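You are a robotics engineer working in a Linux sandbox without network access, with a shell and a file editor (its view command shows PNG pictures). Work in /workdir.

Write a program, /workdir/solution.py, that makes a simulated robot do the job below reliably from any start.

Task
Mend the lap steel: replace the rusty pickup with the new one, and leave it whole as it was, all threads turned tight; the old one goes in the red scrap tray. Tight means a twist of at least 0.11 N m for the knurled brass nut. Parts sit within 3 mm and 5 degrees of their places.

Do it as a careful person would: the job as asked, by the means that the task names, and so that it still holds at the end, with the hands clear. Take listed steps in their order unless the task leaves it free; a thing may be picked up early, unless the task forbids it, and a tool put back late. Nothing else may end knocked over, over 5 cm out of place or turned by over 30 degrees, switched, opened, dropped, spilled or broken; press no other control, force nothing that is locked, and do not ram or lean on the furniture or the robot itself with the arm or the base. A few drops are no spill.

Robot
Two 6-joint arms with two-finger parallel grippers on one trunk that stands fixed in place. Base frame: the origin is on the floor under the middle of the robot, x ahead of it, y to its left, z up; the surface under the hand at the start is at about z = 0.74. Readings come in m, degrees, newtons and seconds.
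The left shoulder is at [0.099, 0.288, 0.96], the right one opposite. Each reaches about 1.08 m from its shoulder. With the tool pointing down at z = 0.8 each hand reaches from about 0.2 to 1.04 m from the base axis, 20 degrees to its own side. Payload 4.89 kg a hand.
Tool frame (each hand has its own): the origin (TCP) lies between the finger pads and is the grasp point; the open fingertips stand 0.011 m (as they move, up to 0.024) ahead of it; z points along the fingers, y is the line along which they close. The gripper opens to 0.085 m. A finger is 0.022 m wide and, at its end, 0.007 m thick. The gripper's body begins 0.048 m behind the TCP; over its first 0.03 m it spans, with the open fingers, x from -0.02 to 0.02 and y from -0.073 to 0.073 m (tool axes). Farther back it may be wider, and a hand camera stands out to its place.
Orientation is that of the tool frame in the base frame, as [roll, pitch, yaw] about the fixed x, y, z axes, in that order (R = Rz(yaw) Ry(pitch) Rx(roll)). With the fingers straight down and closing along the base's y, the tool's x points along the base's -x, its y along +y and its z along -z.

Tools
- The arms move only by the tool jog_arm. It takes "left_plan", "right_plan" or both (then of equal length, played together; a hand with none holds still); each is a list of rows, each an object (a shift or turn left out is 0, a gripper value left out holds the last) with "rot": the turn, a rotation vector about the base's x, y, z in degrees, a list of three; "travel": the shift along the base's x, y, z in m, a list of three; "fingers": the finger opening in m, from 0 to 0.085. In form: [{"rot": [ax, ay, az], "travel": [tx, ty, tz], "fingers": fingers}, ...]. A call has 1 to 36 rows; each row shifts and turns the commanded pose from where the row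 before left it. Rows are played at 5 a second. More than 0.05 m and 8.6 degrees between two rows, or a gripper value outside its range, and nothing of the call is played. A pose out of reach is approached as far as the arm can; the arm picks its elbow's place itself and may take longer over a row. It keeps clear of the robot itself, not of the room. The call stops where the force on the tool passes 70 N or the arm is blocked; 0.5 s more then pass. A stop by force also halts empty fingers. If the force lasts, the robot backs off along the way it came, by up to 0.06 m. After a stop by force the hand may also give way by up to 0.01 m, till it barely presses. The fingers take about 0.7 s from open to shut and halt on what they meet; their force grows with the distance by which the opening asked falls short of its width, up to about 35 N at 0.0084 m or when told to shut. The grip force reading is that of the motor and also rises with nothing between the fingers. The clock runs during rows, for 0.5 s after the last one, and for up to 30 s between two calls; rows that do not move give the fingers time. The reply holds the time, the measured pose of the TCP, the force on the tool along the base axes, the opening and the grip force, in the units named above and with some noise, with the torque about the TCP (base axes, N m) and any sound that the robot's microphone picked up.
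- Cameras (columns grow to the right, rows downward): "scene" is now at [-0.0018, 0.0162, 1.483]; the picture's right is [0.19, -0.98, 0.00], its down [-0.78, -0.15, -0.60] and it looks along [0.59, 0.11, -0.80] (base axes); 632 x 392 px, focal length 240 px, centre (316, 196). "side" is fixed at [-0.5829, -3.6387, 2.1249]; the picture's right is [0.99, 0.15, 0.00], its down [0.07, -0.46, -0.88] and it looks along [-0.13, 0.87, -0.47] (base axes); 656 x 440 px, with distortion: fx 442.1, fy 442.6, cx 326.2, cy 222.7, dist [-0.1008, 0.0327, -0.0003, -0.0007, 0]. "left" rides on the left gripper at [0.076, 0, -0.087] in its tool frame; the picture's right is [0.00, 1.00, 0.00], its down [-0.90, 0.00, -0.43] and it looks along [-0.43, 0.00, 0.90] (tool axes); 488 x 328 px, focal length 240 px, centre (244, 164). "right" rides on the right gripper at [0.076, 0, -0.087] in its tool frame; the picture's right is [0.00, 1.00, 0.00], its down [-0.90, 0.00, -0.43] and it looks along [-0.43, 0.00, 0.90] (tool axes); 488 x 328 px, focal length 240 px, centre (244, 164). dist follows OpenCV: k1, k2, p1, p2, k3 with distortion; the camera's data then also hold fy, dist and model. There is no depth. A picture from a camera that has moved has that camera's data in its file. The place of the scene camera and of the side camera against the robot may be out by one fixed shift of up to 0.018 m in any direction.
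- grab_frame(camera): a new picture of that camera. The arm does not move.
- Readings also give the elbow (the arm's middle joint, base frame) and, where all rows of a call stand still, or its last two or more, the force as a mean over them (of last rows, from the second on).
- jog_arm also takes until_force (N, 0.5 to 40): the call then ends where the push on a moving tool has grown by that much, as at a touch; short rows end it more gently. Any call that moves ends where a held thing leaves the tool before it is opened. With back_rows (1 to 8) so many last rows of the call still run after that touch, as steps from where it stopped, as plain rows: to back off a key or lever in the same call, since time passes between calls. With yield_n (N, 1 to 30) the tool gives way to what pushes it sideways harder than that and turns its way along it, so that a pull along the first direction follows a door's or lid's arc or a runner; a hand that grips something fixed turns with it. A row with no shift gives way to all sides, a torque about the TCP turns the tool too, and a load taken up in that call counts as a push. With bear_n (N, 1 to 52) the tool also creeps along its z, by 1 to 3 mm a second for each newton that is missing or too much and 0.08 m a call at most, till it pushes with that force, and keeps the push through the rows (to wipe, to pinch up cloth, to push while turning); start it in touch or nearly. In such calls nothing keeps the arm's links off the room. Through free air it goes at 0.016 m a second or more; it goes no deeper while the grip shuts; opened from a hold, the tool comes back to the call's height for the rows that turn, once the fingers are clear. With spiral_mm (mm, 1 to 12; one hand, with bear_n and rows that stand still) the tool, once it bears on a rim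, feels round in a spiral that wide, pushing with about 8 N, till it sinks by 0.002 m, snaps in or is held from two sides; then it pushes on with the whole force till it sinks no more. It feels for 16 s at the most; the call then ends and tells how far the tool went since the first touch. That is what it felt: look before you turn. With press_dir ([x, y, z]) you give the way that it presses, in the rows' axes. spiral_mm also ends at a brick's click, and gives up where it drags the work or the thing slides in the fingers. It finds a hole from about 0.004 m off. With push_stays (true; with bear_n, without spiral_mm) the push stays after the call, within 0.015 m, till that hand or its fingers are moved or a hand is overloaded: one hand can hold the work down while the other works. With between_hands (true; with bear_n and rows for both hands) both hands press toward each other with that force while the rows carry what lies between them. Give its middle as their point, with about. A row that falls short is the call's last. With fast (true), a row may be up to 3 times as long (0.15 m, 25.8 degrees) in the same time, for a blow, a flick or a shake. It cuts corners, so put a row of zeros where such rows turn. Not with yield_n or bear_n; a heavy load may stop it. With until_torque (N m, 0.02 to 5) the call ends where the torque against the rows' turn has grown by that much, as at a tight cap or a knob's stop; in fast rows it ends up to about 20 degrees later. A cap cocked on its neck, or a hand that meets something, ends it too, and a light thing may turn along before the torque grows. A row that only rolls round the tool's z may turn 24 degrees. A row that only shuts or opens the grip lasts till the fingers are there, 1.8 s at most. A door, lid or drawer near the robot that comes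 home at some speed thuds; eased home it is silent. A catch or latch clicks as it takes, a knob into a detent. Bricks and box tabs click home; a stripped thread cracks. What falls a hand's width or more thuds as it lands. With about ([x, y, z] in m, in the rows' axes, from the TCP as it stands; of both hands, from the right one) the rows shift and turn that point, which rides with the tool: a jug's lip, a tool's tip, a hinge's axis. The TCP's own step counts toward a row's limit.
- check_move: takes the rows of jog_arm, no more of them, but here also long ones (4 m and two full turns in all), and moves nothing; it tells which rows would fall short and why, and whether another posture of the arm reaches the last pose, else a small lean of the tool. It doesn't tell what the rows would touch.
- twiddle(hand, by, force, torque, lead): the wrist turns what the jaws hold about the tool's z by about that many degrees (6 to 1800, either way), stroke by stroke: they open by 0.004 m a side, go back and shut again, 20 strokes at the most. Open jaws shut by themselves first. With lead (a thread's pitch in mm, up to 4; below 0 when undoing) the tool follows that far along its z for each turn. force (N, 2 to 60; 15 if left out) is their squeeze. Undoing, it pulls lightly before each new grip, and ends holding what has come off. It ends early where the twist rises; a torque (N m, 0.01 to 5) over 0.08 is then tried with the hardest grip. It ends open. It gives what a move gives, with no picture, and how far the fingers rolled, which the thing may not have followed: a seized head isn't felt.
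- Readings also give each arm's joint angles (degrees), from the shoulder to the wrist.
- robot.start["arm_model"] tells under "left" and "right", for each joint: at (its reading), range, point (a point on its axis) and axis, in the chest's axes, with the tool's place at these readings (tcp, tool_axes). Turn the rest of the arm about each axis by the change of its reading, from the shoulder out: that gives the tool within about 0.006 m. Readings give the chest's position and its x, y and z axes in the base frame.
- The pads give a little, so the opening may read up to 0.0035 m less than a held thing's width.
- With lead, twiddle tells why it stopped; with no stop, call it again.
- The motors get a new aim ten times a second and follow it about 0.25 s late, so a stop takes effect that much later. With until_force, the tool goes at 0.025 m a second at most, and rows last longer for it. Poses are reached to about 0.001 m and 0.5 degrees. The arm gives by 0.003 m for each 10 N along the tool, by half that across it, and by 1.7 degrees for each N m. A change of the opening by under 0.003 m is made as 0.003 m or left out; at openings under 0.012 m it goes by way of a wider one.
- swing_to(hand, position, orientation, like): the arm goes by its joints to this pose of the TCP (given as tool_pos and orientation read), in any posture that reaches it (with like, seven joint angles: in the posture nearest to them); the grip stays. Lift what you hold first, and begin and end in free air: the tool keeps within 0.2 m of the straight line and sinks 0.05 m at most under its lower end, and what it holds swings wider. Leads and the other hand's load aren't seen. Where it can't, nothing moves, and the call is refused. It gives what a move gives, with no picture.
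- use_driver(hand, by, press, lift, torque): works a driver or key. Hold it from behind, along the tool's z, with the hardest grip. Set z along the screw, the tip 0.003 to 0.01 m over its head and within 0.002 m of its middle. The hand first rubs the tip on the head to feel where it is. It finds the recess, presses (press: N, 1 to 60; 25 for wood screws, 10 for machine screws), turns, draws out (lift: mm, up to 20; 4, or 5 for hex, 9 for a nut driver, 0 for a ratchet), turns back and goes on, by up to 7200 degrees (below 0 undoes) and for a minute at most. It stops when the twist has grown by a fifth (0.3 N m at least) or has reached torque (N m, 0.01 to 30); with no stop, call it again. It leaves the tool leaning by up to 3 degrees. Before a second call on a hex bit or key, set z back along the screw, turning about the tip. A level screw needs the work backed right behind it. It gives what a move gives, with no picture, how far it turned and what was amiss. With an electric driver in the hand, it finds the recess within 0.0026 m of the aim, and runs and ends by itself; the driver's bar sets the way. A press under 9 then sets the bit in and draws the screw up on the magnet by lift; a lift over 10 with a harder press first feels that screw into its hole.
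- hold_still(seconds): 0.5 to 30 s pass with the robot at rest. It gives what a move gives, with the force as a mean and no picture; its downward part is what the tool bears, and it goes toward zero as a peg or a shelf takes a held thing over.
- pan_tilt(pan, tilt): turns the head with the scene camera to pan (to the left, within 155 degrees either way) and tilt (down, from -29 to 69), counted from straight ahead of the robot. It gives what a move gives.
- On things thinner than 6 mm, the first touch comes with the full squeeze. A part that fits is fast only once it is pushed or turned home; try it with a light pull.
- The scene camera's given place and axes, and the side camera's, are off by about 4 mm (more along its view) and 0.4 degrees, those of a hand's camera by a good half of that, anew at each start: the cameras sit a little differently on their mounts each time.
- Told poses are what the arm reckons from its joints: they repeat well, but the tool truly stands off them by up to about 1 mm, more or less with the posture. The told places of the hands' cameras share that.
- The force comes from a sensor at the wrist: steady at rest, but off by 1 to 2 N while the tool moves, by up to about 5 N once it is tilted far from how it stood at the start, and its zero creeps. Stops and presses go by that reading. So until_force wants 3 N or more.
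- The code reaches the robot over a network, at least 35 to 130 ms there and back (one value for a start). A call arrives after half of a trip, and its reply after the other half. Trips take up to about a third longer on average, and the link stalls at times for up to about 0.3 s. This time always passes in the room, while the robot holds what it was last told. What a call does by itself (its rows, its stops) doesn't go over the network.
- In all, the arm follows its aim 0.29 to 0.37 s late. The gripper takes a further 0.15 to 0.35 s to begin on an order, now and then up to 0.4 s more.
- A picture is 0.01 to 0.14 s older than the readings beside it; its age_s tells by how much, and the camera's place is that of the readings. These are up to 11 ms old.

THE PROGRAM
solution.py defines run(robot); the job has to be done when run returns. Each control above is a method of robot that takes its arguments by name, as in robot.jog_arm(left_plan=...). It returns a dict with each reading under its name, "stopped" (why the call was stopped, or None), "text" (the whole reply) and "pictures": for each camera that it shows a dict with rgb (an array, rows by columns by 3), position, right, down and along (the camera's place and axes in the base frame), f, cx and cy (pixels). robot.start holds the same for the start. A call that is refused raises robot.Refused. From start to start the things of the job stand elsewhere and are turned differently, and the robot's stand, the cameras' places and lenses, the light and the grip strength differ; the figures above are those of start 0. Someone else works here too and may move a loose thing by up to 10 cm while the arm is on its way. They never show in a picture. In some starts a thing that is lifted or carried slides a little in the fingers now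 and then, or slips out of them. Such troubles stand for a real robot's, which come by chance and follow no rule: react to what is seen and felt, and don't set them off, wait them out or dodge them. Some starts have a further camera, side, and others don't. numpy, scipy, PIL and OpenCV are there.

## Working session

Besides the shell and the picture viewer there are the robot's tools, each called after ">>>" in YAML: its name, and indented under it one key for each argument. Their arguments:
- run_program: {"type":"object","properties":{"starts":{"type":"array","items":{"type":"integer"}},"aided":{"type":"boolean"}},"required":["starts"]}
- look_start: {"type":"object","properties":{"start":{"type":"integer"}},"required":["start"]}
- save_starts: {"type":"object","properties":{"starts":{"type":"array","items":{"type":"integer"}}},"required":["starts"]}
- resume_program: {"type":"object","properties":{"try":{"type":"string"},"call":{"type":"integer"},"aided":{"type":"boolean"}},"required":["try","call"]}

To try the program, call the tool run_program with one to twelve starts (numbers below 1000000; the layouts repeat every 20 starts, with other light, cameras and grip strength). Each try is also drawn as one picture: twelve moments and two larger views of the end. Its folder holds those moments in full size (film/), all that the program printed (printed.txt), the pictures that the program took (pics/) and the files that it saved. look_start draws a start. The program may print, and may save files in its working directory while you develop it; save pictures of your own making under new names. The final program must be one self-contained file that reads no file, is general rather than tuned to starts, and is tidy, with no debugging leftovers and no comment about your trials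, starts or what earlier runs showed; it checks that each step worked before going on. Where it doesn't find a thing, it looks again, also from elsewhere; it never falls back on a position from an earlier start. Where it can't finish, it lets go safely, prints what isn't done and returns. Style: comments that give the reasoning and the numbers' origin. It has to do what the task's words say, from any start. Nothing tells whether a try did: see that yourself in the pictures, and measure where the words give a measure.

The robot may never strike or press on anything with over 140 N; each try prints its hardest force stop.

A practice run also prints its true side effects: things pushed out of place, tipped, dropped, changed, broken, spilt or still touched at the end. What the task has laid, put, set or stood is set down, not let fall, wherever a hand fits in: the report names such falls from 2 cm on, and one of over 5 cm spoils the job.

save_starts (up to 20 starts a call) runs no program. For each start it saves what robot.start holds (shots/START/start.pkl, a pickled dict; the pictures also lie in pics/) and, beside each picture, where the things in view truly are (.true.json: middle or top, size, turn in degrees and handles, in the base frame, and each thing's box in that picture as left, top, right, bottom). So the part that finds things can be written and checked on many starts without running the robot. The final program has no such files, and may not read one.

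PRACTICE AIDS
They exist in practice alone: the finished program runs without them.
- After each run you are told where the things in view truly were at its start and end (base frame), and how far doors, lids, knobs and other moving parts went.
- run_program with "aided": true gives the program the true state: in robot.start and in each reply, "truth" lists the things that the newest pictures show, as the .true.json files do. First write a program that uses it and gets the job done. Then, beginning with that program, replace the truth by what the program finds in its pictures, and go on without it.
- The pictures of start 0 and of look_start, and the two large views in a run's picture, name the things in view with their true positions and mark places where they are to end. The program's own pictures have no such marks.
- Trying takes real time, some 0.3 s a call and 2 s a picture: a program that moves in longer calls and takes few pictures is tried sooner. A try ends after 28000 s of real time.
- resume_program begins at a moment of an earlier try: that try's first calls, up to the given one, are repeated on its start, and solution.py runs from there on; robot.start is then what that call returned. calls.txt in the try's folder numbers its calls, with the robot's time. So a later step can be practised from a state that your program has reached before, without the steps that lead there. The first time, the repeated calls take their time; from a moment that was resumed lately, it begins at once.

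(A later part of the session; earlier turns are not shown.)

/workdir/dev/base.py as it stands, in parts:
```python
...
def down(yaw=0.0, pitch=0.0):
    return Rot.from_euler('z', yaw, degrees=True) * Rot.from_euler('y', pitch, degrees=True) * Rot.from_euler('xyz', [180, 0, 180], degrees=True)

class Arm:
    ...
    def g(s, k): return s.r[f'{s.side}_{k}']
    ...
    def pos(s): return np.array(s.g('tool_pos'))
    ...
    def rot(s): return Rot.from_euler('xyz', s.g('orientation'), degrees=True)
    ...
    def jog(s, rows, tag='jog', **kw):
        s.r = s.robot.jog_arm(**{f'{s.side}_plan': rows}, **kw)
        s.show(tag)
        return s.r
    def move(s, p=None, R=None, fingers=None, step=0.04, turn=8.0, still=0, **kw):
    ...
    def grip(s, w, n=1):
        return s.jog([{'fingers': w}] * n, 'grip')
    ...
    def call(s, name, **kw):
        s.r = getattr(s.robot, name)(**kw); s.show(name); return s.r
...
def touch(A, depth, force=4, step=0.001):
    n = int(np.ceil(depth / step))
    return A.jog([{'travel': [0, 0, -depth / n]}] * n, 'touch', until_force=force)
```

>>> resume_program:
  try: "011_start0"
  call: 184
  aided: true

```text
start 0: the program ran to its end; ended at 591 s after 17 calls; force stops 0; side effects: none; picture: runs/012_start0/film.png
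truly, at the start (base frame, m): new pickup middle [0.399, 0.273, 0.751], turned 42.0 degrees; hand rest middle [0.575, 0.05, 0.796], turned -90.0 degrees; knurled brass nut middle [0.517, 0.05, 0.806], turned -90.0 degrees; rusty pickup middle [0.575, 0.05, 0.777], turned -90.0 degrees; scrap top [0.655, 0.275, 0.744], turned -90.0 degrees; red scrap tray middle [0.655, 0.275, 0.754], turned -90.0 degrees; lap steel guitar middle [0.575, -0.161, 0.774], turned -90.0 degrees; leaflet middle [0.805, -0.073, 0.873], turned -82.0 degrees
truly, at the end (base frame, m): new pickup middle [0.574, 0.051, 0.777], turned 90.0 degrees; hand rest middle [0.574, 0.05, 0.796], turned -90.0 degrees; knurled brass nut middle [0.516, 0.05, 0.806], turned -116.0 degrees; rusty pickup middle [0.655, 0.275, 0.755], turned -90.0 degrees; scrap top [0.655, 0.275, 0.744], turned -90.0 degrees; lap steel guitar middle [0.574, -0.161, 0.774], turned -90.0 degrees; red scrap tray middle [0.655, 0.275, 0.754], turned -90.0 degrees; leaflet middle [0.805, -0.073, 0.873], turned -82.0 degrees; yellow plug middle [0.461, -0.701, 0.746], turned -90.0 degrees
back t=435.5 p=[0.5166, 0.0498, 0.8322] o=[179.9, 0.1, -59.8] F=[-2.9, 0.0, 0.1] T=[-0.02, -0.01, -0.07] w=0.0195 g=34.8 []
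     hand [0.574, 0.05, 0.796] -90.0 0; knurled [0.516, 0.05, 0.812] -88.0 0
turn t=437.2 p=[0.5166, 0.0498, 0.8319] o=[-180.0, 0.1, -159.6] F=[-3.3, -0.4, 3.1] T=[0.04, -0.03, 0.04] w=0.0195 g=35.0 []
     hand [0.574, 0.05, 0.796] -90.0 0; knurled [0.516, 0.05, 0.812] 172.0 0
turn t=438.9 p=[0.5165, 0.0497, 0.8313] o=[-179.9, 0.1, 100.6] F=[-3.4, 0.0, 3.1] T=[-0.02, -0.06, 0.02] w=0.0195 g=35.0 []
     hand [0.574, 0.05, 0.796] -90.0 0; knurled [0.516, 0.05, 0.811] 72.0 0
turn t=440.8 p=[0.5166, 0.0496, 0.831] o=[-179.9, 0.3, 0.3] F=[-3.5, -0.2, 0.9] T=[0.03, -0.03, 0.03] w=0.0195 g=35.3 []
     hand [0.574, 0.05, 0.796] -90.0 0; knurled [0.516, 0.05, 0.811] -29.0 0
pull t=443.0 p=[0.5166, 0.0496, 0.831] o=[-179.8, 0.3, 0.3] F=[-0.8, -0.1, -0.8] T=[0.09, 0.03, 0.02] w=0.0195 g=34.9 ['stopped in row 8 (le']
     hand [0.574, 0.05, 0.796] -90.0 0; knurled [0.516, 0.05, 0.811] -29.0 0
jog t=444.4 p=[0.5166, 0.0496, 0.831] o=[-179.7, 0.4, 0.3] F=[-3.6, -0.5, 0.2] T=[0.1, 0.0, 0.02] w=0.0195 g=35.0 []
twiddle t=505.9 p=[0.5163, 0.0493, 0.8295] o=[-179.0, 0.1, 0.3] F=[0.1, 0.3, -0.1] T=[-0.04, 0.01, 0.02] w=0.0291 g=0.0 ['fingers rolled: 900.0', 'strokes: 6']
     hand [0.574, 0.05, 0.796] -90.0 0; knurled [0.516, 0.05, 0.809] 145.0 0
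twiddle t=567.2 p=[0.5161, 0.0497, 0.8289] o=[-179.8, -0.3, 0.2] F=[-0.1, 0.0, -0.3] T=[-0.01, -0.01, 0.0] w=0.0291 g=0.0 ['fingers rolled: 900.0', 'strokes: 6']
     hand [0.574, 0.051, 0.796] -90.0 0; knurled [0.516, 0.05, 0.806] -36.0 0
twiddle t=590.5 p=[0.5163, 0.0496, 0.8291] o=[179.6, -0.5, 100.3] F=[0.1, 0.2, -0.4] T=[-0.02, 0.03, 0.03] w=0.0291 g=0.0 ['fingers rolled: 62.0', 'strokes: 3', 'stopped: the twist at the wrist rose to the torque asked for']
     hand [0.574, 0.05, 0.796] -90.0 0; knurled [0.516, 0.05, 0.806] -116.0 0
: [-0.1, 0.0, -0.01]
right_width: 0.0853
right_gripper_force: 0.2
right_joint angles: [-17.2, -16.5, 0.0, 116.1, 99.6, 90.0, -17.2]
right_elbow: [-0.0532, -0.3779, 1.3679]
chest position: [-0.0002, -0.0001, 0.9599]
chest axes: [[1.0, 0.0, 0.0], [0.0, 1.0, 0.0], [0.0, 0.0, 1.0]]
head pan, tilt: [10.9, 52.9]
fingers rolled: 62.0
strokes: 3
stopped: the twist at the wrist rose to the torque asked for
```

```bash
cd /workdir && cat dev/base.py - > solution.py <<'EOF'
def run(robot):
    L = Arm(robot, 'left')
    def T():
        r = robot.grab_frame(camera='left')
        return [(t['centre'][2], t['yaw']) for t in r['truth'] if 'nut' in t['name']]
    L.move([0.516, 0.05, 0.828], down(-80)); L.jog([{}] * 3); print([k for k in L.r if 'mean' in k], L.r['text'][:330])
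    L.grip(0.0)
    L.show = lambda tag='': None
    def turn(a, n):
        for i in range(n):
            r = L.jog([{'rot': [0, 0, a]}])
            print(L.g('orientation')[2], L.g('wrist_torque')[2], L.g('ft_force'), [t['yaw'] for t in r['truth'] if 'nut' in t['name']], [k + str(v) for k, v in r.items() if 'sound' in k or 'heard' in k])
    T(); turn(1, 4); turn(4, 9); print(T()); turn(-4, 14); print(T())
EOF
tail -1 runs/012*/calls.txt
```

```text
201 590.7 s grab_frame
```

>>> resume_program:
  try: "012_start0"
  call: 201
  aided: true

```text
start 0: the program ran to its end; ended at 619 s after 33 calls; force stops 0; side effects: ls nut is still touched; picture: runs/013_start0/film.png
truly, at the start (base frame, m): new pickup middle [0.399, 0.273, 0.751], turned 42.0 degrees; hand rest middle [0.575, 0.05, 0.796], turned -90.0 degrees; knurled brass nut middle [0.517, 0.05, 0.806], turned -90.0 degrees; rusty pickup middle [0.575, 0.05, 0.777], turned -90.0 degrees; scrap top [0.655, 0.275, 0.744], turned -90.0 degrees; red scrap tray middle [0.655, 0.275, 0.754], turned -90.0 degrees; lap steel guitar middle [0.575, -0.161, 0.774], turned -90.0 degrees; leaflet middle [0.805, -0.073, 0.873], turned -82.0 degrees
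truly, at the end (base frame, m): new pickup middle [0.573, 0.051, 0.777], turned 90.0 degrees; hand rest middle [0.574, 0.05, 0.796], turned -90.0 degrees; knurled brass nut middle [0.516, 0.05, 0.806], turned -115.0 degrees; rusty pickup middle [0.655, 0.275, 0.755], turned -90.0 degrees; scrap top [0.655, 0.275, 0.744], turned -90.0 degrees; lap steel guitar middle [0.574, -0.161, 0.774], turned -90.0 degrees; red scrap tray middle [0.655, 0.275, 0.754], turned -90.0 degrees; leaflet middle [0.805, -0.073, 0.873], turned -82.0 degrees; yellow plug middle [0.461, -0.701, 0.746], turned -90.0 degrees
move t=591.6 p=[0.516, 0.0496, 0.828] o=[-179.9, 0.1, 100.3] F=[-0.2, 0.1, -0.4] T=[-0.02, -0.01, 0.01] w=0.0291 g=0.1 []
jog t=592.9 p=[0.5161, 0.0497, 0.8281] o=[-179.9, 0.0, 100.3] F=[0.0, 0.4, -0.7] T=[-0.05, 0.01, 0.0] w=0.0291 g=0.2 []
['left_mean force', 'right_mean force'] time: 592.9
left_tool_pos: [0.5161, 0.0497, 0.8281]
left_orientation: [-179.9, 0.0, 100.3]
left_ft_force: [0.0, 0.4, -0.7]
left_mean force: [-0.1, 0.1, -0.36]
left_wrist_torque: [-0.05, 0.01, 0.0]
left_width: 0.0291
left_gripper_force: 0.2
left_joint angles: [25.8, 26.4, 0.0, 107.3, 133.6, 89.9, -53.9]
left_elbow: [0.227, 0.3319
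grip t=594.4 p=[0.5161, 0.0497, 0.8281] o=[-179.9, 0.0, 100.3] F=[-1.2, 0.5, 1.5] T=[-0.04, -0.01, 0.0] w=0.0192 g=34.9 []
100.5 -0.21 [-0.8, 0.1, 0.8] [-116.0] []
101.7 -0.25 [0.1, 0.1, 0.1] [-116.0] []
102.6 -0.28 [0.3, -0.1, -0.1] [-116.0] []
103.5 -0.3 [0.5, 0.5, -0.2] [-115.0] []
107.5 -0.28 [-0.1, 0.2, -0.3] [-112.0] []
111.7 -0.17 [0.0, 0.2, -0.1] [-108.0] []
115.8 -0.11 [1.3, 0.4, -0.3] [-104.0] []
119.7 -0.13 [-0.1, 0.1, -0.2] [-100.0] []
123.8 -0.07 [0.3, 0.8, 0.2] [-96.0] []
127.9 -0.04 [0.3, 1.0, 0.4] [-92.0] []
131.8 -0.05 [0.1, -0.1, -0.1] [-88.0] []
136.1 -0.04 [-0.1, 0.1, -0.4] [-83.0] []
140.1 0.02 [0.1, 1.1, 0.5] [-79.0] []
[(0.806, -79.0)]
136.3 0.05 [0.3, -0.5, 0.0] [-83.0] []
132.2 0.07 [0.2, -0.1, 0.1] [-87.0] []
128.1 0.05 [-0.3, 0.1, -0.2] [-91.0] []
124.3 0.12 [-0.4, 0.1, -0.3] [-94.0] []
120.2 0.12 [-0.2, 0.2, -0.2] [-98.0] []
116.5 0.14 [-0.3, 0.0, -0.1] [-101.0] []
112.5 0.14 [0.2, 0.3, 0.0] [-104.0] []
108.5 0.25 [0.0, -0.2, -0.4] [-107.0] []
104.7 0.25 [0.4, 0.5, -0.4] [-110.0] []
100.6 0.35 [0.0, -0.2, 0.1] [-112.0] []
96.8 0.35 [-0.6, 0.2, 1.0] [-115.0] []
92.7 0.29 [-0.7, 0.6, 1.1] [-115.0] []
88.4 0.28 [0.2, 0.2, -0.2] [-115.0] []
84.6 0.22 [0.1, 0.3, -0.4] [-115.0] []
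[(0.806, -115.0)]
```

```bash
cd /workdir && cat > dev/aided.py <<'EOF'
LOG = []
def run(robot):
    try:
        job(robot)
    finally:
        pickle.dump(LOG, open('log.pkl', 'wb'))
def job(robot):
    R = Arm(robot, 'right'); L = Arm(robot, 'left')
    show = L.show
    def quiet(tag=''):
        odd = [l for l in L.r['text'].split('\n') if not l.startswith(('left_', 'right_', 'chest', 'head', 'time', 'left joints', 'right joints'))]
        if tag not in ('move', 'grip') or odd: show(tag)
    L.show = quiet
    W = {t['name']: t for t in robot.start['truth']}
    def see(tag):
        r = robot.grab_frame(camera='left')
        W.update({t['name']: t for t in r['truth']})
        LOG.append(dict(tag=tag, pic=r['pictures']['left'], pos=L.pos, ori=L.g('orientation'), width=L.g('width'), truth=r['truth']))
    def see_all():
        r = robot.grab_frame(camera='scene')
        W.update({t['name']: t for t in r['truth']})
        LOG.append(dict(tag='scene', pic=r['pictures']['scene'], pos=L.pos, ori=L.g('orientation'), width=L.g('width'), truth=r['truth']))
    C = lambda n: np.array(W[n]['centre'])
    up = lambda p, z: [p[0], p[1], z]
    def fine(p, Rr):
        L.move(p, Rr)
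        d = np.round((np.array(p) - L.pos) * 1000) / 1000
        if d.any() and not L.r['stopped']: L.jog([{'travel': d.tolist()}], 'move')
    def inhand(n, tag):
        see(tag + ' ' + n)
        print(f'   {tag} {n}: in hand', np.round(L.rot.inv().apply(C(n) - L.pos) * 1000, 1), 'tilt', W[n]['tilt'], 'w', L.g('width'), 'g', L.g('gripper_force'), 'at', W[n]['centre'], W[n]['yaw'])
        return L.g('width') > 0.01
    def pick(n, dz, w):
        for k in range(4):
            c = C(n)
            yaw = 0 if 'nut' in n else (W[n]['yaw'] + 180) % 180 - 90
            L.move(up(L.pos, 0.86)); L.move(up(c, 0.86), down(yaw), fingers=0.085); see('above ' + n)
            if np.linalg.norm(C(n) - c) > 0.003: print('MOVED', n, c, C(n), W[n]['yaw']); continue
            fine(up(c, c[2] + dz + 0.025), down(yaw)); L.grip(w + 0.014); see('near ' + n)
            if np.linalg.norm(C(n) - c) > 0.003: print('MOVED2', n, c, C(n), W[n]['yaw']); continue
            L.move(L.pos - [0, 0, 0.025]); L.grip(0.0)
            if inhand(n, 'gripped'): return
    def carry(n, p, yaw=0):
        L.move(L.pos + [0, 0, 0.015], step=0.004)
        if not inhand(n, 'raised'): return False
        L.move(up(L.pos, 0.86))
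        if not inhand(n, 'lifted'): return False
        L.move(up(p, 0.86), down(yaw))
        return inhand(n, 'carried')
    def lower(n, p, gap, w, seat=False):
        off = L.pos - C(n)
        fine(np.array(p) + off + [0, 0, gap], None)
        if not inhand(n, 'over'): return False
        touch(L, gap + 0.006)
        if seat and L.pos[2] - off[2] > p[2] + 0.002:
            L.jog([{}] * 5, 'spiral', bear_n=5, spiral_mm=4)
        if not inhand(n, 'down'): return False
        if w:
            L.grip(w + 0.012); L.move(L.pos + [0, 0, 0.025]); see('left ' + n); L.move(up(L.pos, 0.86), fingers=0.085); see('after ' + n)
        return True
    def transfer(n, dz, w, target, gap, seat=False, held=False, keep=False, yaw=0):
        for k in range(3):
            if not held: pick(n, dz, w)
            held = False
            if carry(n, target(), yaw) and lower(n, target(), gap, 0 if keep else w, seat): return
            L.call('hold_still', seconds=1); L.move(up(L.pos, 0.92), fingers=0.085); see('lost ' + n); see_all()
            print('LOST', n, W[n])
        raise RuntimeError(n)
    R.move([0.45, -0.40, 1.08])
    see_all()
    rest = C('hand rest'); nut = C('knurled brass nut')
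    for d, yaw, pitch in [([0, 0, 0.16], 0, 0), ([0, 0, 0.05], 0, 0), ([0, 0.02, 0.06], 80, 0), ([0, 0.0, 0.06], 0, -25), ([0, -0.02, 0.06], -80, 0)]:
        L.move(rest + d, down(yaw, pitch)); see('calib')
    N, H, O, P = 'knurled brass nut', 'hand rest', 'rusty pickup', 'new pickup'
    L.move(up(nut, 0.86), down(), fingers=0.036); see('near ' + N); fine(up(nut, 0.8275), down())
    for i in range(6):
        r = L.call('twiddle', hand='left', by=-1800, force=25, torque=0.4, lead=-1.0)
        if r['stopped']: break
    inhand(N, 'off')
    spots = [rest + [-0.17, y, 0] for y in (0.0, -0.1, 0.1, -0.2, 0.2)]
    spots = [s for s in spots if np.linalg.norm((s - C(P))[:2]) > 0.12]
    transfer(N, 0.022, 0.02, lambda: up(spots[0], 0.7455), 0.012, held=True)
    transfer(H, 0.021, 0.022, lambda: up(spots[1], 0.745), 0.012)
    transfer(O, 0.025, 0.034, lambda: up(C('red scrap tray'), 0.755), 0.012)
    seat = lambda: C('lap steel guitar') + [0, 0.211, 0]
    transfer(P, 0.025, 0.034, lambda: up(seat(), 0.777), 0.016, True)
    transfer(H, 0.021, 0.022, lambda: up(seat(), 0.796), 0.018, True)
    transfer(N, 0.022, 0.02, lambda: up(seat() - [0.058, 0, 0], 0.812), 0.008, True, keep=True)
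    L.jog([{'rot': [0, 0, -20]}] * 9, 'turn', bear_n=3)
    L.jog([{'travel': [0, 0, 0.0005]}] * 8, 'pull', until_force=5)
    for i in range(5):
        r = L.call('twiddle', hand='left', by=1800, force=15, torque=0.08, lead=1.0)
        if r['stopped']: break
    inhand(N, 'run down')
    L.move(up(L.pos, 0.86)); L.move(up(rest, 0.86), down(-10 if L.g('joint angles')[6] < 20 else 10), fingers=0.085); see('end')
EOF
cat dev/base.py dev/aided.py > solution.py; sed -i 's/^def run(robot):$/def run(robot):\n    import builtins, functools\n    out = open("out.txt", "w"); globals()["print"] = functools.partial(builtins.print, file=out, flush=True)/' solution.py
```

```text
(no output)
```

>>> run_program:
  starts: [1,2,3,4,5,6]
  aided: true

```text
start 1: the program ran to its end; ended at 507 s after 163 calls; force stops 0; side effects: none; picture: runs/014_start1/film.png
truly, at the start (base frame, m): new pickup middle [0.359, -0.031, 0.751], turned 55.0 degrees; hand rest middle [0.575, 0.05, 0.796], turned -90.0 degrees; knurled brass nut middle [0.517, 0.05, 0.806], turned -90.0 degrees; rusty pickup middle [0.575, 0.05, 0.777], turned -90.0 degrees; scrap top [0.655, 0.275, 0.744], turned -90.0 degrees; red scrap tray middle [0.655, 0.275, 0.754], turned -90.0 degrees; lap steel guitar middle [0.575, -0.161, 0.774], turned -90.0 degrees; leaflet middle [0.819, -0.086, 0.873], turned -105.0 degrees
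truly, at the end (base frame, m): new pickup middle [0.573, 0.051, 0.777], turned 90.0 degrees; hand rest middle [0.573, 0.051, 0.796], turned -89.0 degrees; knurled brass nut middle [0.514, 0.05, 0.806], turned -87.0 degrees; rusty pickup middle [0.655, 0.275, 0.755], turned -90.0 degrees; scrap top [0.655, 0.275, 0.744], turned -90.0 degrees; lap steel guitar middle [0.574, -0.16, 0.774], turned -90.0 degrees; red scrap tray middle [0.655, 0.275, 0.754], turned -90.0 degrees; leaflet middle [0.819, -0.086, 0.873], turned -105.0 degrees

start 2: the program ran to its end; ended at 517 s after 173 calls; force stops 0; side effects: none; picture: runs/014_start2/film.png
truly, at the start (base frame, m): new pickup middle [0.463, 0.233, 0.751], turned -166.0 degrees; hand rest middle [0.625, 0.05, 0.796], turned -90.0 degrees; knurled brass nut middle [0.567, 0.05, 0.806], turned -90.0 degrees; rusty pickup middle [0.625, 0.05, 0.777], turned -90.0 degrees; scrap top [0.705, 0.275, 0.744], turned -90.0 degrees; lap steel guitar middle [0.625, -0.161, 0.774], turned -90.0 degrees; red scrap tray middle [0.705, 0.275, 0.754], turned -90.0 degrees; leaflet middle [0.886, -0.051, 0.873], turned -84.0 degrees
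truly, at the end (base frame, m): new pickup middle [0.623, 0.05, 0.777], turned -90.0 degrees; hand rest middle [0.623, 0.05, 0.796], turned -89.0 degrees; knurled brass nut middle [0.566, 0.05, 0.806], turned -113.0 degrees; rusty pickup middle [0.705, 0.275, 0.755], turned -90.0 degrees; scrap top [0.705, 0.275, 0.744], turned -90.0 degrees; lap steel guitar middle [0.624, -0.16, 0.774], turned -90.0 degrees; red scrap tray middle [0.705, 0.275, 0.754], turned -90.0 degrees; leaflet middle [0.886, -0.051, 0.873], turned -84.0 degrees

start 3: the program ran to its end; ended at 512 s after 164 calls; force stops 0; side effects: none; picture: runs/014_start3/film.png
truly, at the start (base frame, m): new pickup middle [0.524, 0.294, 0.751], turned -155.0 degrees; hand rest middle [0.675, 0.05, 0.796], turned -90.0 degrees; knurled brass nut middle [0.617, 0.05, 0.806], turned -90.0 degrees; rusty pickup middle [0.675, 0.05, 0.777], turned -90.0 degrees; scrap top [0.755, 0.275, 0.744], turned -90.0 degrees; red scrap tray middle [0.755, 0.275, 0.754], turned -90.0 degrees; lap steel guitar middle [0.675, -0.161, 0.774], turned -90.0 degrees
truly, at the end (base frame, m): new pickup middle [0.675, 0.05, 0.777], turned -90.0 degrees; hand rest middle [0.675, 0.05, 0.796], turned -90.0 degrees; knurled brass nut middle [0.616, 0.05, 0.806], turned -109.0 degrees; rusty pickup middle [0.756, 0.274, 0.755], turned -90.0 degrees; scrap top [0.755, 0.275, 0.744], turned -90.0 degrees; lap steel guitar middle [0.675, -0.16, 0.774], turned -90.0 degrees; red scrap tray middle [0.755, 0.275, 0.754], turned -90.0 degrees; leaflet middle [0.936, -0.064, 0.873], turned -83.0 degrees

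start 4: the program ran to its end; ended at 533 s after 171 calls; force stops 0; side effects: none; picture: runs/014_start4/film.png
truly, at the start (base frame, m): new pickup middle [0.511, 0.177, 0.751], turned -16.0 degrees; hand rest middle [0.675, 0.1, 0.796], turned -90.0 degrees; knurled brass nut middle [0.617, 0.1, 0.806], turned -90.0 degrees; rusty pickup middle [0.675, 0.1, 0.777], turned -90.0 degrees; scrap top [0.755, 0.325, 0.744], turned -90.0 degrees; lap steel guitar middle [0.675, -0.111, 0.774], turned -90.0 degrees; red scrap tray middle [0.755, 0.325, 0.754], turned -90.0 degrees; leaflet middle [0.963, -0.072, 0.873], turned -93.0 degrees
truly, at the end (base frame, m): new pickup middle [0.673, 0.102, 0.777], turned -89.0 degrees; hand rest middle [0.672, 0.102, 0.796], turned -90.0 degrees; knurled brass nut middle [0.614, 0.101, 0.806], turned -93.0 degrees; rusty pickup middle [0.754, 0.325, 0.755], turned -90.0 degrees; scrap top [0.755, 0.325, 0.744], turned -90.0 degrees; lap steel guitar middle [0.674, -0.109, 0.774], turned -90.0 degrees; red scrap tray middle [0.755, 0.325, 0.754], turned -90.0 degrees; leaflet middle [0.963, -0.072, 0.873], turned -93.0 degrees; yellow plug middle [0.561, -0.651, 0.746], turned -90.0 degrees; yellow lead middle [0.43, -0.678, 0.743]

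start 5: the program ran to its end; ended at 504 s after 183 calls; force stops 0; side effects: none; picture: runs/014_start5/film.png
truly, at the start (base frame, m): new pickup middle [0.356, -0.004, 0.751], turned -167.0 degrees; hand rest middle [0.575, 0.05, 0.796], turned -90.0 degrees; knurled brass nut middle [0.517, 0.05, 0.806], turned -90.0 degrees; rusty pickup middle [0.575, 0.05, 0.777], turned -90.0 degrees; scrap top [0.655, 0.275, 0.744], turned -90.0 degrees; lap steel guitar middle [0.575, -0.161, 0.774], turned -90.0 degrees; leaflet middle [0.833, -0.12, 0.873], turned -98.0 degrees; red scrap tray middle [0.655, 0.275, 0.754], turned -90.0 degrees
truly, at the end (base frame, m): new pickup middle [0.575, 0.05, 0.777], turned -90.0 degrees; hand rest middle [0.574, 0.05, 0.796], turned -90.0 degrees; knurled brass nut middle [0.516, 0.05, 0.806], turned -110.0 degrees; rusty pickup middle [0.656, 0.275, 0.755], turned -90.0 degrees; scrap top [0.655, 0.275, 0.744], turned -90.0 degrees; lap steel guitar middle [0.575, -0.16, 0.774], turned -90.0 degrees; red scrap tray middle [0.655, 0.275, 0.754], turned -90.0 degrees; leaflet middle [0.833, -0.12, 0.873], turned -98.0 degrees; yellow plug middle [0.461, -0.701, 0.746], turned -90.0 degrees

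start 6: the program ran to its end; ended at 487 s after 164 calls; force stops 0; side effects: none; picture: runs/014_start6/film.png
truly, at the start (base frame, m): new pickup middle [0.524, -0.013, 0.751], turned 27.0 degrees; hand rest middle [0.675, 0.05, 0.796], turned -90.0 degrees; knurled brass nut middle [0.617, 0.05, 0.806], turned -90.0 degrees; rusty pickup middle [0.675, 0.05, 0.777], turned -90.0 degrees; scrap top [0.643, 0.328, 0.744], turned -48.0 degrees; red scrap tray middle [0.643, 0.328, 0.754], turned -48.0 degrees; lap steel guitar middle [0.675, -0.161, 0.774], turned -90.0 degrees; leaflet middle [0.96, 0.104, 0.873], turned -90.0 degrees
truly, at the end (base frame, m): new pickup middle [0.675, 0.05, 0.777], turned 90.0 degrees; hand rest middle [0.675, 0.05, 0.796], turned -90.0 degrees; knurled brass nut middle [0.617, 0.05, 0.806], turned -100.0 degrees; rusty pickup middle [0.644, 0.328, 0.755], turned -90.0 degrees; scrap top [0.643, 0.328, 0.744], turned -48.0 degrees; lap steel guitar middle [0.675, -0.161, 0.774], turned -90.0 degrees; leaflet middle [0.96, 0.104, 0.873], turned -90.0 degrees; red scrap tray middle [0.643, 0.328, 0.754], turned -48.0 degrees
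```

```bash
cd /workdir; ls runs runs/014*; grep -E 'MOVED|LOST|sound|heard' runs/01[4-9]*/out.txt | cut -c1-330
```

```text
runs:
002_start0
003_start0
004_start0
005_start0
006_start0
007_start0
008_start2
009_start2
010_start0
011_start0
012_start0
013_start0
014_start1
014_start2
014_start3
014_start4
014_start5
014_start6

runs/014_start1:
calls.txt
film
film.png
log.pkl
out.txt
pics
printed.txt
solution.py

runs/014_start2:
calls.txt
film
film.png
log.pkl
out.txt
pics
printed.txt
solution.py

runs/014_start3:
calls.txt
film
film.png
log.pkl
out.txt
pics
printed.txt
solution.py

runs/014_start4:
calls.txt
film
film.png
log.pkl
out.txt
pics
printed.txt
solution.py

runs/014_start5:
calls.txt
film
film.png
log.pkl
out.txt
pics
printed.txt
solution.py

runs/014_start6:
calls.txt
film
film.png
log.pkl
out.txt
pics
printed.txt
solution.py
runs/014_start2/out.txt:MOVED2 knurled brass nut [0.456 0.049 0.745] [0.403 0.056 0.745] -112.0
runs/014_start4/out.txt:MOVED2 hand rest [ 0.505 -0.1    0.745] [ 0.456 -0.144  0.745] -90.0
runs/014_start5/out.txt:LOST knurled brass nut {'name': 'knurled brass nut', 'centre': [0.404, 0.15, 0.745], 'size': [0.02, 0.019, 0.011], 'yaw': -96.0, 'tilt': 0, 'foot_top_z': [0.74, 0.751]}
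```

```bash
cd /workdir && cat > dev/slides.py <<'EOF'
import sys,re,numpy as np
for f in sys.argv[1:]:
    prev=None; print('==',f)
    for l in open(f):
        m=re.match(r'\s+(\w+) (.*): in hand \[(.*?)\] tilt (\d+) w (\S+) g (\S+)',l)
        if m:
            v=np.array(m[3].split(),float)
            if m[1]=='off': print('   off',v,m[4],m[5],m[6])
            if m[1] not in('gripped','off','run') and prev is not None and (np.abs(v-prev[0]).max()>1.3 or abs(int(m[4])-prev[1])>2): print('  slide',m[1],m[2],prev,'->',v,m[4],m[5])
            prev=(v,int(m[4]))
        elif l.startswith(('MOVED','LOST')): print(' ',l.strip()[:200])
        elif l.startswith(('move','grip')) and not l.rstrip().endswith('[]'): print(' ',l[:12],l[l.rfind(' [')-20:].strip()[:300])
        elif l.startswith('spiral'): print('  spiral',re.search(r'touch: (\[.*?\])',l)[1] if 'first touch' in l else '',l[l.rfind('hand):'):][6:40])
EOF
python3 dev/slides.py runs/014*/out.txt; grep -B6 LOST runs/014_start5/out.txt | cut -c1-420;  grep -E '^(twid|turn|pull)' runs/014_start[14]/out.txt | cut -d: -f2- | sed 's/F=.*w=/w=/' | cut -c1-220
```

```text
== runs/014_start1/out.txt
   off [ 0.3 -0.3 23.2] 2 0.02 31.5
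  spiral [-0.0035, 0.001, -0.001] 
  slide down knurled brass nut (array([ 0.2,  0.2, 21. ]), 0) -> [ 2.3 -0.2 20.9] 0 0.0196
== runs/014_start2/out.txt
   off [ 0.5  0.2 23. ] 1 0.0199 40.2
  spiral [-0.0024, -0.0002, -0.0097]  it sank and bears again, or is he
  spiral [-0.001, -0.0004, -0.0001]  it sank and bears again, or is he
  MOVED2 knurled brass nut [0.456 0.049 0.745] [0.403 0.056 0.745] -112.0
== runs/014_start3/out.txt
   off [ 0.7 -0.3 22.2] 2 0.02 34.8
== runs/014_start4/out.txt
   off [-0.6  0.1 23.4] 0 0.0201 23.8
  spiral [-0.0006, 0.0021, 0.0] 
  MOVED2 hand rest [ 0.505 -0.1    0.745] [ 0.456 -0.144  0.745] -90.0
  spiral [-0.0032, 0.0005, -0.0009] 
== runs/014_start5/out.txt
   off [-0.1 -0.  23.2] 2 0.02 36.2
  slide carried new pickup (array([ 0.1, -0.4, 26.2]), 0) -> [-0.1 -0.4 29.3] 0 0.034
  slide carried hand rest (array([-1.2,  0.1, 20.8]), 0) -> [-1.8 -0.6 23.8] 0 0.022
  move t=329.3 , 0.01] w=0.0 g=29.6 ['stopped in row 4 (left hand): the held thing left the tool; the commanded pose is now the measured one']
  slide raised knurled brass nut (array([ 0.6,  0. , 20.9]), 0) -> [ 1.7 -0.3 37.4] 0 0.0
  LOST knurled brass nut {'name': 'knurled brass nut', 'centre': [0.404, 0.15, 0.745], 'size': [0.02, 0.019, 0.011], 'yaw': -96.0, 'tilt': 0, 'foot_top_z': [0.74, 0.751]}
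== runs/014_start6/out.txt
   off [ 0.1 -0.3 22.7] 1 0.0198 31.9
touch t=315.6 p=[0.5732, 0.0502, 0.8189] o=[-179.9, -0.2, -179.8] F=[-0.8, 0.1, -0.5] T=[0.01, -0.12, 0.03] w=0.022 g=36.9 ['stopped in row 21 (l']
   down hand rest: in hand [-1.9 -0.2 22.9] tilt 0 w 0.022 g 36.9 at [0.575, 0.05, 0.796] -90.0
   gripped knurled brass nut: in hand [ 0.6  0.  20.9] tilt 0 w 0.02 g 37.3 at [0.405, 0.15, 0.746] -90.0
move t=329.3 p=[0.4058, 0.15, 0.7824] o=[179.6, -0.1, 179.6] F=[-0.4, 0.2, -0.8] T=[-0.02, -0.06, 0.01] w=0.0 g=29.6 ['stopped in row 4 (left hand): the held thing left the tool; the commanded pose is now the measured one']
   raised knurled brass nut: in hand [ 1.7 -0.3 37.4] tilt 0 w 0.0 g 29.6 at [0.404, 0.15, 0.745] -96.0
hold_still t=331.0 p=[0.4058, 0.15, 0.7823] o=[179.6, -0.1, 179.6] F=[-0.5, 0.1, -0.8] T=[-0.01, -0.07, 0.0] w=0.0 g=30.2 []
LOST knurled brass nut {'name': 'knurled brass nut', 'centre': [0.404, 0.15, 0.745], 'size': [0.02, 0.019, 0.011], 'yaw': -96.0, 'tilt': 0, 'foot_top_z': [0.74, 0.751]}
twiddle t=86.0 p=[0.5169, 0.0495, 0.8311] o=[-179.9, 0.1, -50.2] w=0.0308 g=0.0 ['fingers rolled: -850.0', 'strokes: 6']
twiddle t=161.5 p=[0.5166, 0.0502, 0.8338] o=[179.5, 0.5, -50.5] w=0.0308 g=0.1 ['fingers rolled: -900.0', 'strokes: 6']
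twiddle t=207.2 p=[0.5168, 0.0501, 0.8402] o=[179.4, 0.3, -50.4] w=0.02 g=31.5 ['fingers rolled: -540.0', 'strokes: 4', 'stopped: it has come off its thread and is still held']
turn t=348.8 p=[0.5142, 0.0503, 0.8326] o=[179.9, 0.5, -0.3] w=0.0193 g=30.6 []
pull t=350.7 p=[0.5142, 0.0503, 0.8326] o=[-180.0, 0.5, -0.3] w=0.0193 g=30.2 ['stopped in row 7 (le']
twiddle t=410.5 p=[0.5144, 0.0503, 0.8293] o=[-179.7, 0.0, -0.7] w=0.0292 g=0.0 ['fingers rolled: 900.0', 'strokes: 6']
twiddle t=471.1 p=[0.5144, 0.0506, 0.8276] o=[179.7, -1.0, -1.3] w=0.0292 g=0.0 ['fingers rolled: 900.0', 'strokes: 6']
twiddle t=504.0 p=[0.5141, 0.0505, 0.8275] o=[179.7, 0.3, 165.6] w=0.0292 g=0.1 ['fingers rolled: 182.0', 'strokes: 4', 'stopped: the twist at the wrist rose to the torque asked for']
twiddle t=86.2 p=[0.6167, 0.1003, 0.8302] o=[179.5, -0.2, -50.7] w=0.0312 g=0.1 ['fingers rolled: -850.0', 'strokes: 6']
twiddle t=148.5 p=[0.6169, 0.0999, 0.8325] o=[179.9, -0.3, -50.7] w=0.0312 g=0.0 ['fingers rolled: -720.0', 'strokes: 5']
twiddle t=208.6 p=[0.6161, 0.0994, 0.8404] o=[-179.1, -0.2, -50.9] w=0.0201 g=23.8 ['fingers rolled: -720.0', 'strokes: 5', 'stopped: it has come off its thread and is still held']
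turn t=373.5 p=[0.6133, 0.101, 0.8322] o=[-179.7, 0.6, -0.4] w=0.0201 g=23.9 []
pull t=374.7 p=[0.6133, 0.101, 0.8322] o=[-179.7, 0.5, -0.3] w=0.0201 g=23.7 ['stopped in row 3 (le']
twiddle t=435.5 p=[0.6145, 0.1007, 0.8302] o=[-179.5, -0.1, 10.0] w=0.0312 g=0.1 ['fingers rolled: 890.0', 'strokes: 6']
twiddle t=496.9 p=[0.6147, 0.1011, 0.8276] o=[-179.5, -0.8, 9.8] w=0.0308 g=0.0 ['fingers rolled: 900.0', 'strokes: 6']
twiddle t=530.8 p=[0.6147, 0.1008, 0.8275] o=[179.1, 0.7, 158.9] w=0.0304 g=0.0 ['fingers rolled: 202.0', 'strokes: 4', 'stopped: the twist at the wrist rose to the torque asked for']
```

>>> run_program:
  starts: [7,8,9,10,11,12,13,14,15,16,17,18]
  aided: true

```text
start 7: the program ran to its end; ended at 507 s after 164 calls; force stops 0; side effects: none; picture: runs/015_start7/film.png
truly, at the start (base frame, m): new pickup middle [0.449, 0.067, 0.751], turned 89.0 degrees; hand rest middle [0.675, 0.05, 0.796], turned -90.0 degrees; knurled brass nut middle [0.617, 0.05, 0.806], turned -90.0 degrees; rusty pickup middle [0.675, 0.05, 0.777], turned -90.0 degrees; scrap top [0.755, 0.275, 0.744], turned -90.0 degrees; red scrap tray middle [0.755, 0.275, 0.754], turned -90.0 degrees; lap steel guitar middle [0.675, -0.161, 0.774], turned -90.0 degrees; leaflet middle [0.898, -0.128, 0.873], turned -90.0 degrees
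truly, at the end (base frame, m): new pickup middle [0.674, 0.05, 0.777], turned 90.0 degrees; hand rest middle [0.674, 0.05, 0.796], turned -90.0 degrees; knurled brass nut middle [0.616, 0.05, 0.806], turned -108.0 degrees; rusty pickup middle [0.756, 0.275, 0.755], turned -90.0 degrees; scrap top [0.755, 0.275, 0.744], turned -90.0 degrees; lap steel guitar middle [0.674, -0.161, 0.774], turned -90.0 degrees; red scrap tray middle [0.755, 0.275, 0.754], turned -90.0 degrees; leaflet middle [0.898, -0.128, 0.873], turned -90.0 degrees

start 8: the program ran to its end; ended at 498 s after 166 calls; force stops 0; side effects: none; picture: runs/015_start8/film.png
truly, at the start (base frame, m): new pickup middle [0.423, 0.121, 0.751], turned -110.0 degrees; hand rest middle [0.575, 0.05, 0.796], turned -90.0 degrees; knurled brass nut middle [0.517, 0.05, 0.806], turned -90.0 degrees; rusty pickup middle [0.575, 0.05, 0.777], turned -90.0 degrees; scrap top [0.655, 0.275, 0.744], turned -90.0 degrees; lap steel guitar middle [0.575, -0.161, 0.774], turned -90.0 degrees; red scrap tray middle [0.655, 0.275, 0.754], turned -90.0 degrees; leaflet middle [0.856, 0.008, 0.873], turned -88.0 degrees
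truly, at the end (base frame, m): new pickup middle [0.575, 0.05, 0.777], turned -90.0 degrees; hand rest middle [0.575, 0.05, 0.796], turned -90.0 degrees; knurled brass nut middle [0.516, 0.05, 0.806], turned -96.0 degrees; rusty pickup middle [0.656, 0.276, 0.755], turned -90.0 degrees; scrap top [0.655, 0.275, 0.744], turned -90.0 degrees; lap steel guitar middle [0.575, -0.161, 0.774], turned -90.0 degrees; red scrap tray middle [0.655, 0.275, 0.754], turned -90.0 degrees; leaflet middle [0.856, 0.008, 0.873], turned -88.0 degrees; yellow plug middle [0.461, -0.701, 0.746], turned -90.0 degrees

start 9: the program ran to its end; ended at 501 s after 182 calls; force stops 0; side effects: none; picture: runs/015_start9/film.png
truly, at the start (base frame, m): new pickup middle [0.469, 0.293, 0.751], turned -74.0 degrees; hand rest middle [0.625, 0.05, 0.796], turned -90.0 degrees; knurled brass nut middle [0.567, 0.05, 0.806], turned -90.0 degrees; rusty pickup middle [0.625, 0.05, 0.777], turned -90.0 degrees; scrap top [0.705, 0.275, 0.744], turned -90.0 degrees; lap steel guitar middle [0.625, -0.161, 0.774], turned -90.0 degrees; red scrap tray middle [0.705, 0.275, 0.754], turned -90.0 degrees; leaflet middle [0.882, 0.083, 0.873], turned -92.0 degrees
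truly, at the end (base frame, m): new pickup middle [0.625, 0.05, 0.777], turned -90.0 degrees; hand rest middle [0.624, 0.05, 0.796], turned -90.0 degrees; knurled brass nut middle [0.566, 0.05, 0.806], turned -95.0 degrees; rusty pickup middle [0.705, 0.274, 0.755], turned -90.0 degrees; scrap top [0.705, 0.275, 0.744], turned -90.0 degrees; lap steel guitar middle [0.624, -0.161, 0.774], turned -90.0 degrees; leaflet middle [0.882, 0.083, 0.873], turned -92.0 degrees; red scrap tray middle [0.705, 0.275, 0.754], turned -90.0 degrees

start 10: the program ran to its end; ended at 514 s after 168 calls; force stops 0; side effects: none; picture: runs/015_start10/film.png
truly, at the start (base frame, m): new pickup middle [0.458, 0.172, 0.751], turned -174.0 degrees; hand rest middle [0.575, 0.05, 0.796], turned -90.0 degrees; knurled brass nut middle [0.517, 0.05, 0.806], turned -90.0 degrees; rusty pickup middle [0.575, 0.05, 0.777], turned -90.0 degrees; scrap top [0.591, 0.297, 0.744], turned 131.0 degrees; lap steel guitar middle [0.575, -0.161, 0.774], turned -90.0 degrees; red scrap tray middle [0.591, 0.297, 0.754], turned 131.0 degrees; leaflet middle [0.851, -0.062, 0.873], turned -93.0 degrees
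truly, at the end (base frame, m): new pickup middle [0.573, 0.05, 0.777], turned -90.0 degrees; hand rest middle [0.573, 0.051, 0.796], turned -90.0 degrees; knurled brass nut middle [0.515, 0.05, 0.806], turned -115.0 degrees; rusty pickup middle [0.593, 0.298, 0.755], turned -90.0 degrees; scrap top [0.591, 0.297, 0.744], turned 131.0 degrees; lap steel guitar middle [0.574, -0.161, 0.774], turned -90.0 degrees; red scrap tray middle [0.591, 0.297, 0.754], turned 131.0 degrees; leaflet middle [0.851, -0.062, 0.873], turned -93.0 degrees; yellow plug middle [0.461, -0.701, 0.746], turned -90.0 degrees

start 11: the program ran to its end; ended at 502 s after 165 calls; force stops 0; side effects: none; picture: runs/015_start11/film.png
truly, at the start (base frame, m): new pickup middle [0.509, 0.262, 0.751], turned 118.0 degrees; hand rest middle [0.575, 0.05, 0.796], turned -90.0 degrees; knurled brass nut middle [0.517, 0.05, 0.806], turned -90.0 degrees; rusty pickup middle [0.575, 0.05, 0.777], turned -90.0 degrees; scrap top [0.655, 0.275, 0.744], turned -90.0 degrees; red scrap tray middle [0.655, 0.275, 0.754], turned -90.0 degrees; lap steel guitar middle [0.575, -0.161, 0.774], turned -90.0 degrees; leaflet middle [0.859, 0.035, 0.873], turned -88.0 degrees
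truly, at the end (base frame, m): new pickup middle [0.575, 0.05, 0.777], turned 90.0 degrees; hand rest middle [0.575, 0.05, 0.796], turned -90.0 degrees; knurled brass nut middle [0.517, 0.05, 0.806], turned -93.0 degrees; rusty pickup middle [0.656, 0.275, 0.755], turned -90.0 degrees; scrap top [0.655, 0.275, 0.744], turned -90.0 degrees; lap steel guitar middle [0.575, -0.161, 0.774], turned -90.0 degrees; red scrap tray middle [0.655, 0.275, 0.754], turned -90.0 degrees; leaflet middle [0.859, 0.035, 0.873], turned -88.0 degrees; yellow plug middle [0.461, -0.701, 0.746], turned -90.0 degrees

start 12: the program ran to its end; ended at 508 s after 162 calls; force stops 0; side effects: none; picture: runs/015_start12/film.png
truly, at the start (base frame, m): new pickup middle [0.43, 0.158, 0.751], turned -63.0 degrees; hand rest middle [0.575, 0.05, 0.796], turned -90.0 degrees; knurled brass nut middle [0.517, 0.05, 0.806], turned -90.0 degrees; rusty pickup middle [0.575, 0.05, 0.777], turned -90.0 degrees; scrap top [0.655, 0.275, 0.744], turned -90.0 degrees; lap steel guitar middle [0.575, -0.161, 0.774], turned -90.0 degrees; red scrap tray middle [0.655, 0.275, 0.754], turned -90.0 degrees; leaflet middle [0.858, -0.121, 0.873], turned -89.0 degrees
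truly, at the end (base frame, m): new pickup middle [0.575, 0.05, 0.777], turned -90.0 degrees; hand rest middle [0.574, 0.05, 0.796], turned -89.0 degrees; knurled brass nut middle [0.517, 0.05, 0.806], turned -101.0 degrees; rusty pickup middle [0.656, 0.275, 0.755], turned -90.0 degrees; scrap top [0.655, 0.275, 0.744], turned -90.0 degrees; lap steel guitar middle [0.575, -0.161, 0.774], turned -90.0 degrees; red scrap tray middle [0.655, 0.275, 0.754], turned -90.0 degrees; leaflet middle [0.858, -0.121, 0.873], turned -89.0 degrees; yellow plug middle [0.461, -0.701, 0.746], turned -90.0 degrees

start 13: the program ran to its end; ended at 488 s after 163 calls; force stops 0; side effects: none; picture: runs/015_start13/film.png
truly, at the start (base frame, m): new pickup middle [0.376, 0.308, 0.751], turned 139.0 degrees; hand rest middle [0.575, 0.15, 0.796], turned -90.0 degrees; knurled brass nut middle [0.517, 0.15, 0.806], turned -90.0 degrees; rusty pickup middle [0.575, 0.15, 0.777], turned -90.0 degrees; scrap top [0.655, 0.375, 0.744], turned -90.0 degrees; lap steel guitar middle [0.575, -0.061, 0.774], turned -90.0 degrees; red scrap tray middle [0.655, 0.375, 0.754], turned -90.0 degrees; leaflet middle [0.848, 0.152, 0.873], turned -91.0 degrees
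truly, at the end (base frame, m): new pickup middle [0.575, 0.151, 0.777], turned 90.0 degrees; hand rest middle [0.575, 0.15, 0.796], turned -90.0 degrees; knurled brass nut middle [0.517, 0.15, 0.806], turned -111.0 degrees; rusty pickup middle [0.655, 0.375, 0.755], turned -90.0 degrees; scrap top [0.655, 0.375, 0.744], turned -90.0 degrees; lap steel guitar middle [0.575, -0.061, 0.774], turned -90.0 degrees; red scrap tray middle [0.655, 0.375, 0.754], turned -90.0 degrees; leaflet middle [0.848, 0.152, 0.873], turned -91.0 degrees; yellow plug middle [0.461, -0.601, 0.746], turned -90.0 degrees; yellow plug middle [0.461, -0.655, 0.746], turned -90.0 degrees; yellow lead middle [0.33, -0.628, 0.743]

start 14: the program ran to its end; ended at 509 s after 162 calls; force stops 0; side effects: none; picture: runs/015_start14/film.png
truly, at the start (base frame, m): new pickup middle [0.503, 0.232, 0.751], turned -166.0 degrees; hand rest middle [0.575, 0.05, 0.796], turned -90.0 degrees; knurled brass nut middle [0.517, 0.05, 0.806], turned -90.0 degrees; rusty pickup middle [0.575, 0.05, 0.777], turned -90.0 degrees; scrap top [0.655, 0.275, 0.744], turned -90.0 degrees; lap steel guitar middle [0.575, -0.161, 0.774], turned -90.0 degrees; red scrap tray middle [0.655, 0.275, 0.754], turned -90.0 degrees; leaflet middle [0.867, 0.081, 0.873], turned -92.0 degrees
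truly, at the end (base frame, m): new pickup middle [0.575, 0.05, 0.777], turned -90.0 degrees; hand rest middle [0.574, 0.05, 0.796], turned -90.0 degrees; knurled brass nut middle [0.516, 0.049, 0.806], turned -111.0 degrees; rusty pickup middle [0.655, 0.276, 0.755], turned -90.0 degrees; scrap top [0.655, 0.275, 0.744], turned -90.0 degrees; lap steel guitar middle [0.575, -0.161, 0.774], turned -90.0 degrees; red scrap tray middle [0.655, 0.275, 0.754], turned -90.0 degrees; leaflet middle [0.867, 0.081, 0.873], turned -92.0 degrees; yellow plug middle [0.461, -0.701, 0.746], turned -90.0 degrees

start 15: the program ran to its end; ended at 493 s after 167 calls; force stops 0; side effects: none; picture: runs/015_start15/film.png
truly, at the start (base frame, m): new pickup middle [0.392, 0.18, 0.751], turned -94.0 degrees; hand rest middle [0.575, 0.05, 0.796], turned -90.0 degrees; knurled brass nut middle [0.517, 0.05, 0.806], turned -90.0 degrees; rusty pickup middle [0.575, 0.05, 0.777], turned -90.0 degrees; scrap top [0.655, 0.275, 0.744], turned -90.0 degrees; red scrap tray middle [0.655, 0.275, 0.754], turned -90.0 degrees; lap steel guitar middle [0.575, -0.161, 0.774], turned -90.0 degrees; leaflet middle [0.774, -0.082, 0.873], turned -92.0 degrees
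truly, at the end (base frame, m): new pickup middle [0.575, 0.05, 0.777], turned -90.0 degrees; hand rest middle [0.575, 0.05, 0.796], turned -90.0 degrees; knurled brass nut middle [0.516, 0.05, 0.806], turned -102.0 degrees; rusty pickup middle [0.656, 0.275, 0.755], turned -90.0 degrees; scrap top [0.655, 0.275, 0.744], turned -90.0 degrees; lap steel guitar middle [0.575, -0.161, 0.774], turned -90.0 degrees; leaflet middle [0.774, -0.082, 0.873], turned -92.0 degrees; red scrap tray middle [0.655, 0.275, 0.754], turned -90.0 degrees; yellow plug middle [0.461, -0.701, 0.746], turned -90.0 degrees

start 16: the program ran to its end; ended at 499 s after 166 calls; force stops 0; side effects: none; picture: runs/015_start16/film.png
truly, at the start (base frame, m): new pickup middle [0.444, 0.244, 0.751], turned 144.0 degrees; hand rest middle [0.575, 0.05, 0.796], turned -90.0 degrees; knurled brass nut middle [0.517, 0.05, 0.806], turned -90.0 degrees; rusty pickup middle [0.575, 0.05, 0.777], turned -90.0 degrees; scrap top [0.655, 0.275, 0.744], turned -90.0 degrees; lap steel guitar middle [0.575, -0.161, 0.774], turned -90.0 degrees; red scrap tray middle [0.655, 0.275, 0.754], turned -90.0 degrees; leaflet middle [0.819, -0.04, 0.873], turned -93.0 degrees
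truly, at the end (base frame, m): new pickup middle [0.575, 0.05, 0.777], turned 90.0 degrees; hand rest middle [0.575, 0.05, 0.796], turned -90.0 degrees; knurled brass nut middle [0.517, 0.05, 0.806], turned -106.0 degrees; rusty pickup middle [0.656, 0.276, 0.755], turned -90.0 degrees; scrap top [0.655, 0.275, 0.744], turned -90.0 degrees; lap steel guitar middle [0.575, -0.161, 0.774], turned -90.0 degrees; leaflet middle [0.819, -0.04, 0.873], turned -93.0 degrees; red scrap tray middle [0.655, 0.275, 0.754], turned -90.0 degrees; yellow plug middle [0.461, -0.701, 0.746], turned -90.0 degrees

start 17: the program ran to its end; ended at 515 s after 163 calls; force stops 0; side effects: none; picture: runs/015_start17/film.png
truly, at the start (base frame, m): new pickup middle [0.476, 0.273, 0.751], turned -22.0 degrees; hand rest middle [0.575, 0.05, 0.796], turned -90.0 degrees; knurled brass nut middle [0.517, 0.05, 0.806], turned -90.0 degrees; rusty pickup middle [0.575, 0.05, 0.777], turned -90.0 degrees; scrap top [0.655, 0.275, 0.744], turned -90.0 degrees; red scrap tray middle [0.655, 0.275, 0.754], turned -90.0 degrees; lap steel guitar middle [0.575, -0.161, 0.774], turned -90.0 degrees; leaflet middle [0.823, -0.135, 0.873], turned -90.0 degrees
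truly, at the end (base frame, m): new pickup middle [0.575, 0.051, 0.777], turned -90.0 degrees; hand rest middle [0.575, 0.05, 0.796], turned -90.0 degrees; knurled brass nut middle [0.517, 0.05, 0.806], turned -94.0 degrees; rusty pickup middle [0.657, 0.276, 0.755], turned -90.0 degrees; scrap top [0.655, 0.275, 0.744], turned -90.0 degrees; lap steel guitar middle [0.575, -0.161, 0.774], turned -90.0 degrees; red scrap tray middle [0.655, 0.275, 0.754], turned -90.0 degrees; leaflet middle [0.823, -0.135, 0.873], turned -90.0 degrees; yellow plug middle [0.461, -0.701, 0.746], turned -90.0 degrees

start 18: the program ran to its end; ended at 533 s after 166 calls; force stops 0; side effects: none; picture: runs/015_start18/film.png
truly, at the start (base frame, m): new pickup middle [0.547, 0.256, 0.751], turned -62.0 degrees; hand rest middle [0.675, 0.05, 0.796], turned -90.0 degrees; knurled brass nut middle [0.617, 0.05, 0.806], turned -90.0 degrees; rusty pickup middle [0.675, 0.05, 0.777], turned -90.0 degrees; scrap top [0.755, 0.275, 0.744], turned -90.0 degrees; lap steel guitar middle [0.675, -0.161, 0.774], turned -90.0 degrees; leaflet middle [0.973, -0.125, 0.873], turned -90.0 degrees; red scrap tray middle [0.755, 0.275, 0.754], turned -90.0 degrees
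truly, at the end (base frame, m): new pickup middle [0.674, 0.051, 0.777], turned -89.0 degrees; hand rest middle [0.675, 0.051, 0.796], turned -90.0 degrees; knurled brass nut middle [0.616, 0.051, 0.806], turned -87.0 degrees; rusty pickup middle [0.755, 0.275, 0.755], turned -90.0 degrees; scrap top [0.755, 0.275, 0.744], turned -90.0 degrees; lap steel guitar middle [0.675, -0.16, 0.774], turned -90.0 degrees; red scrap tray middle [0.755, 0.275, 0.754], turned -90.0 degrees; leaflet middle [0.973, -0.125, 0.873], turned -90.0 degrees
```

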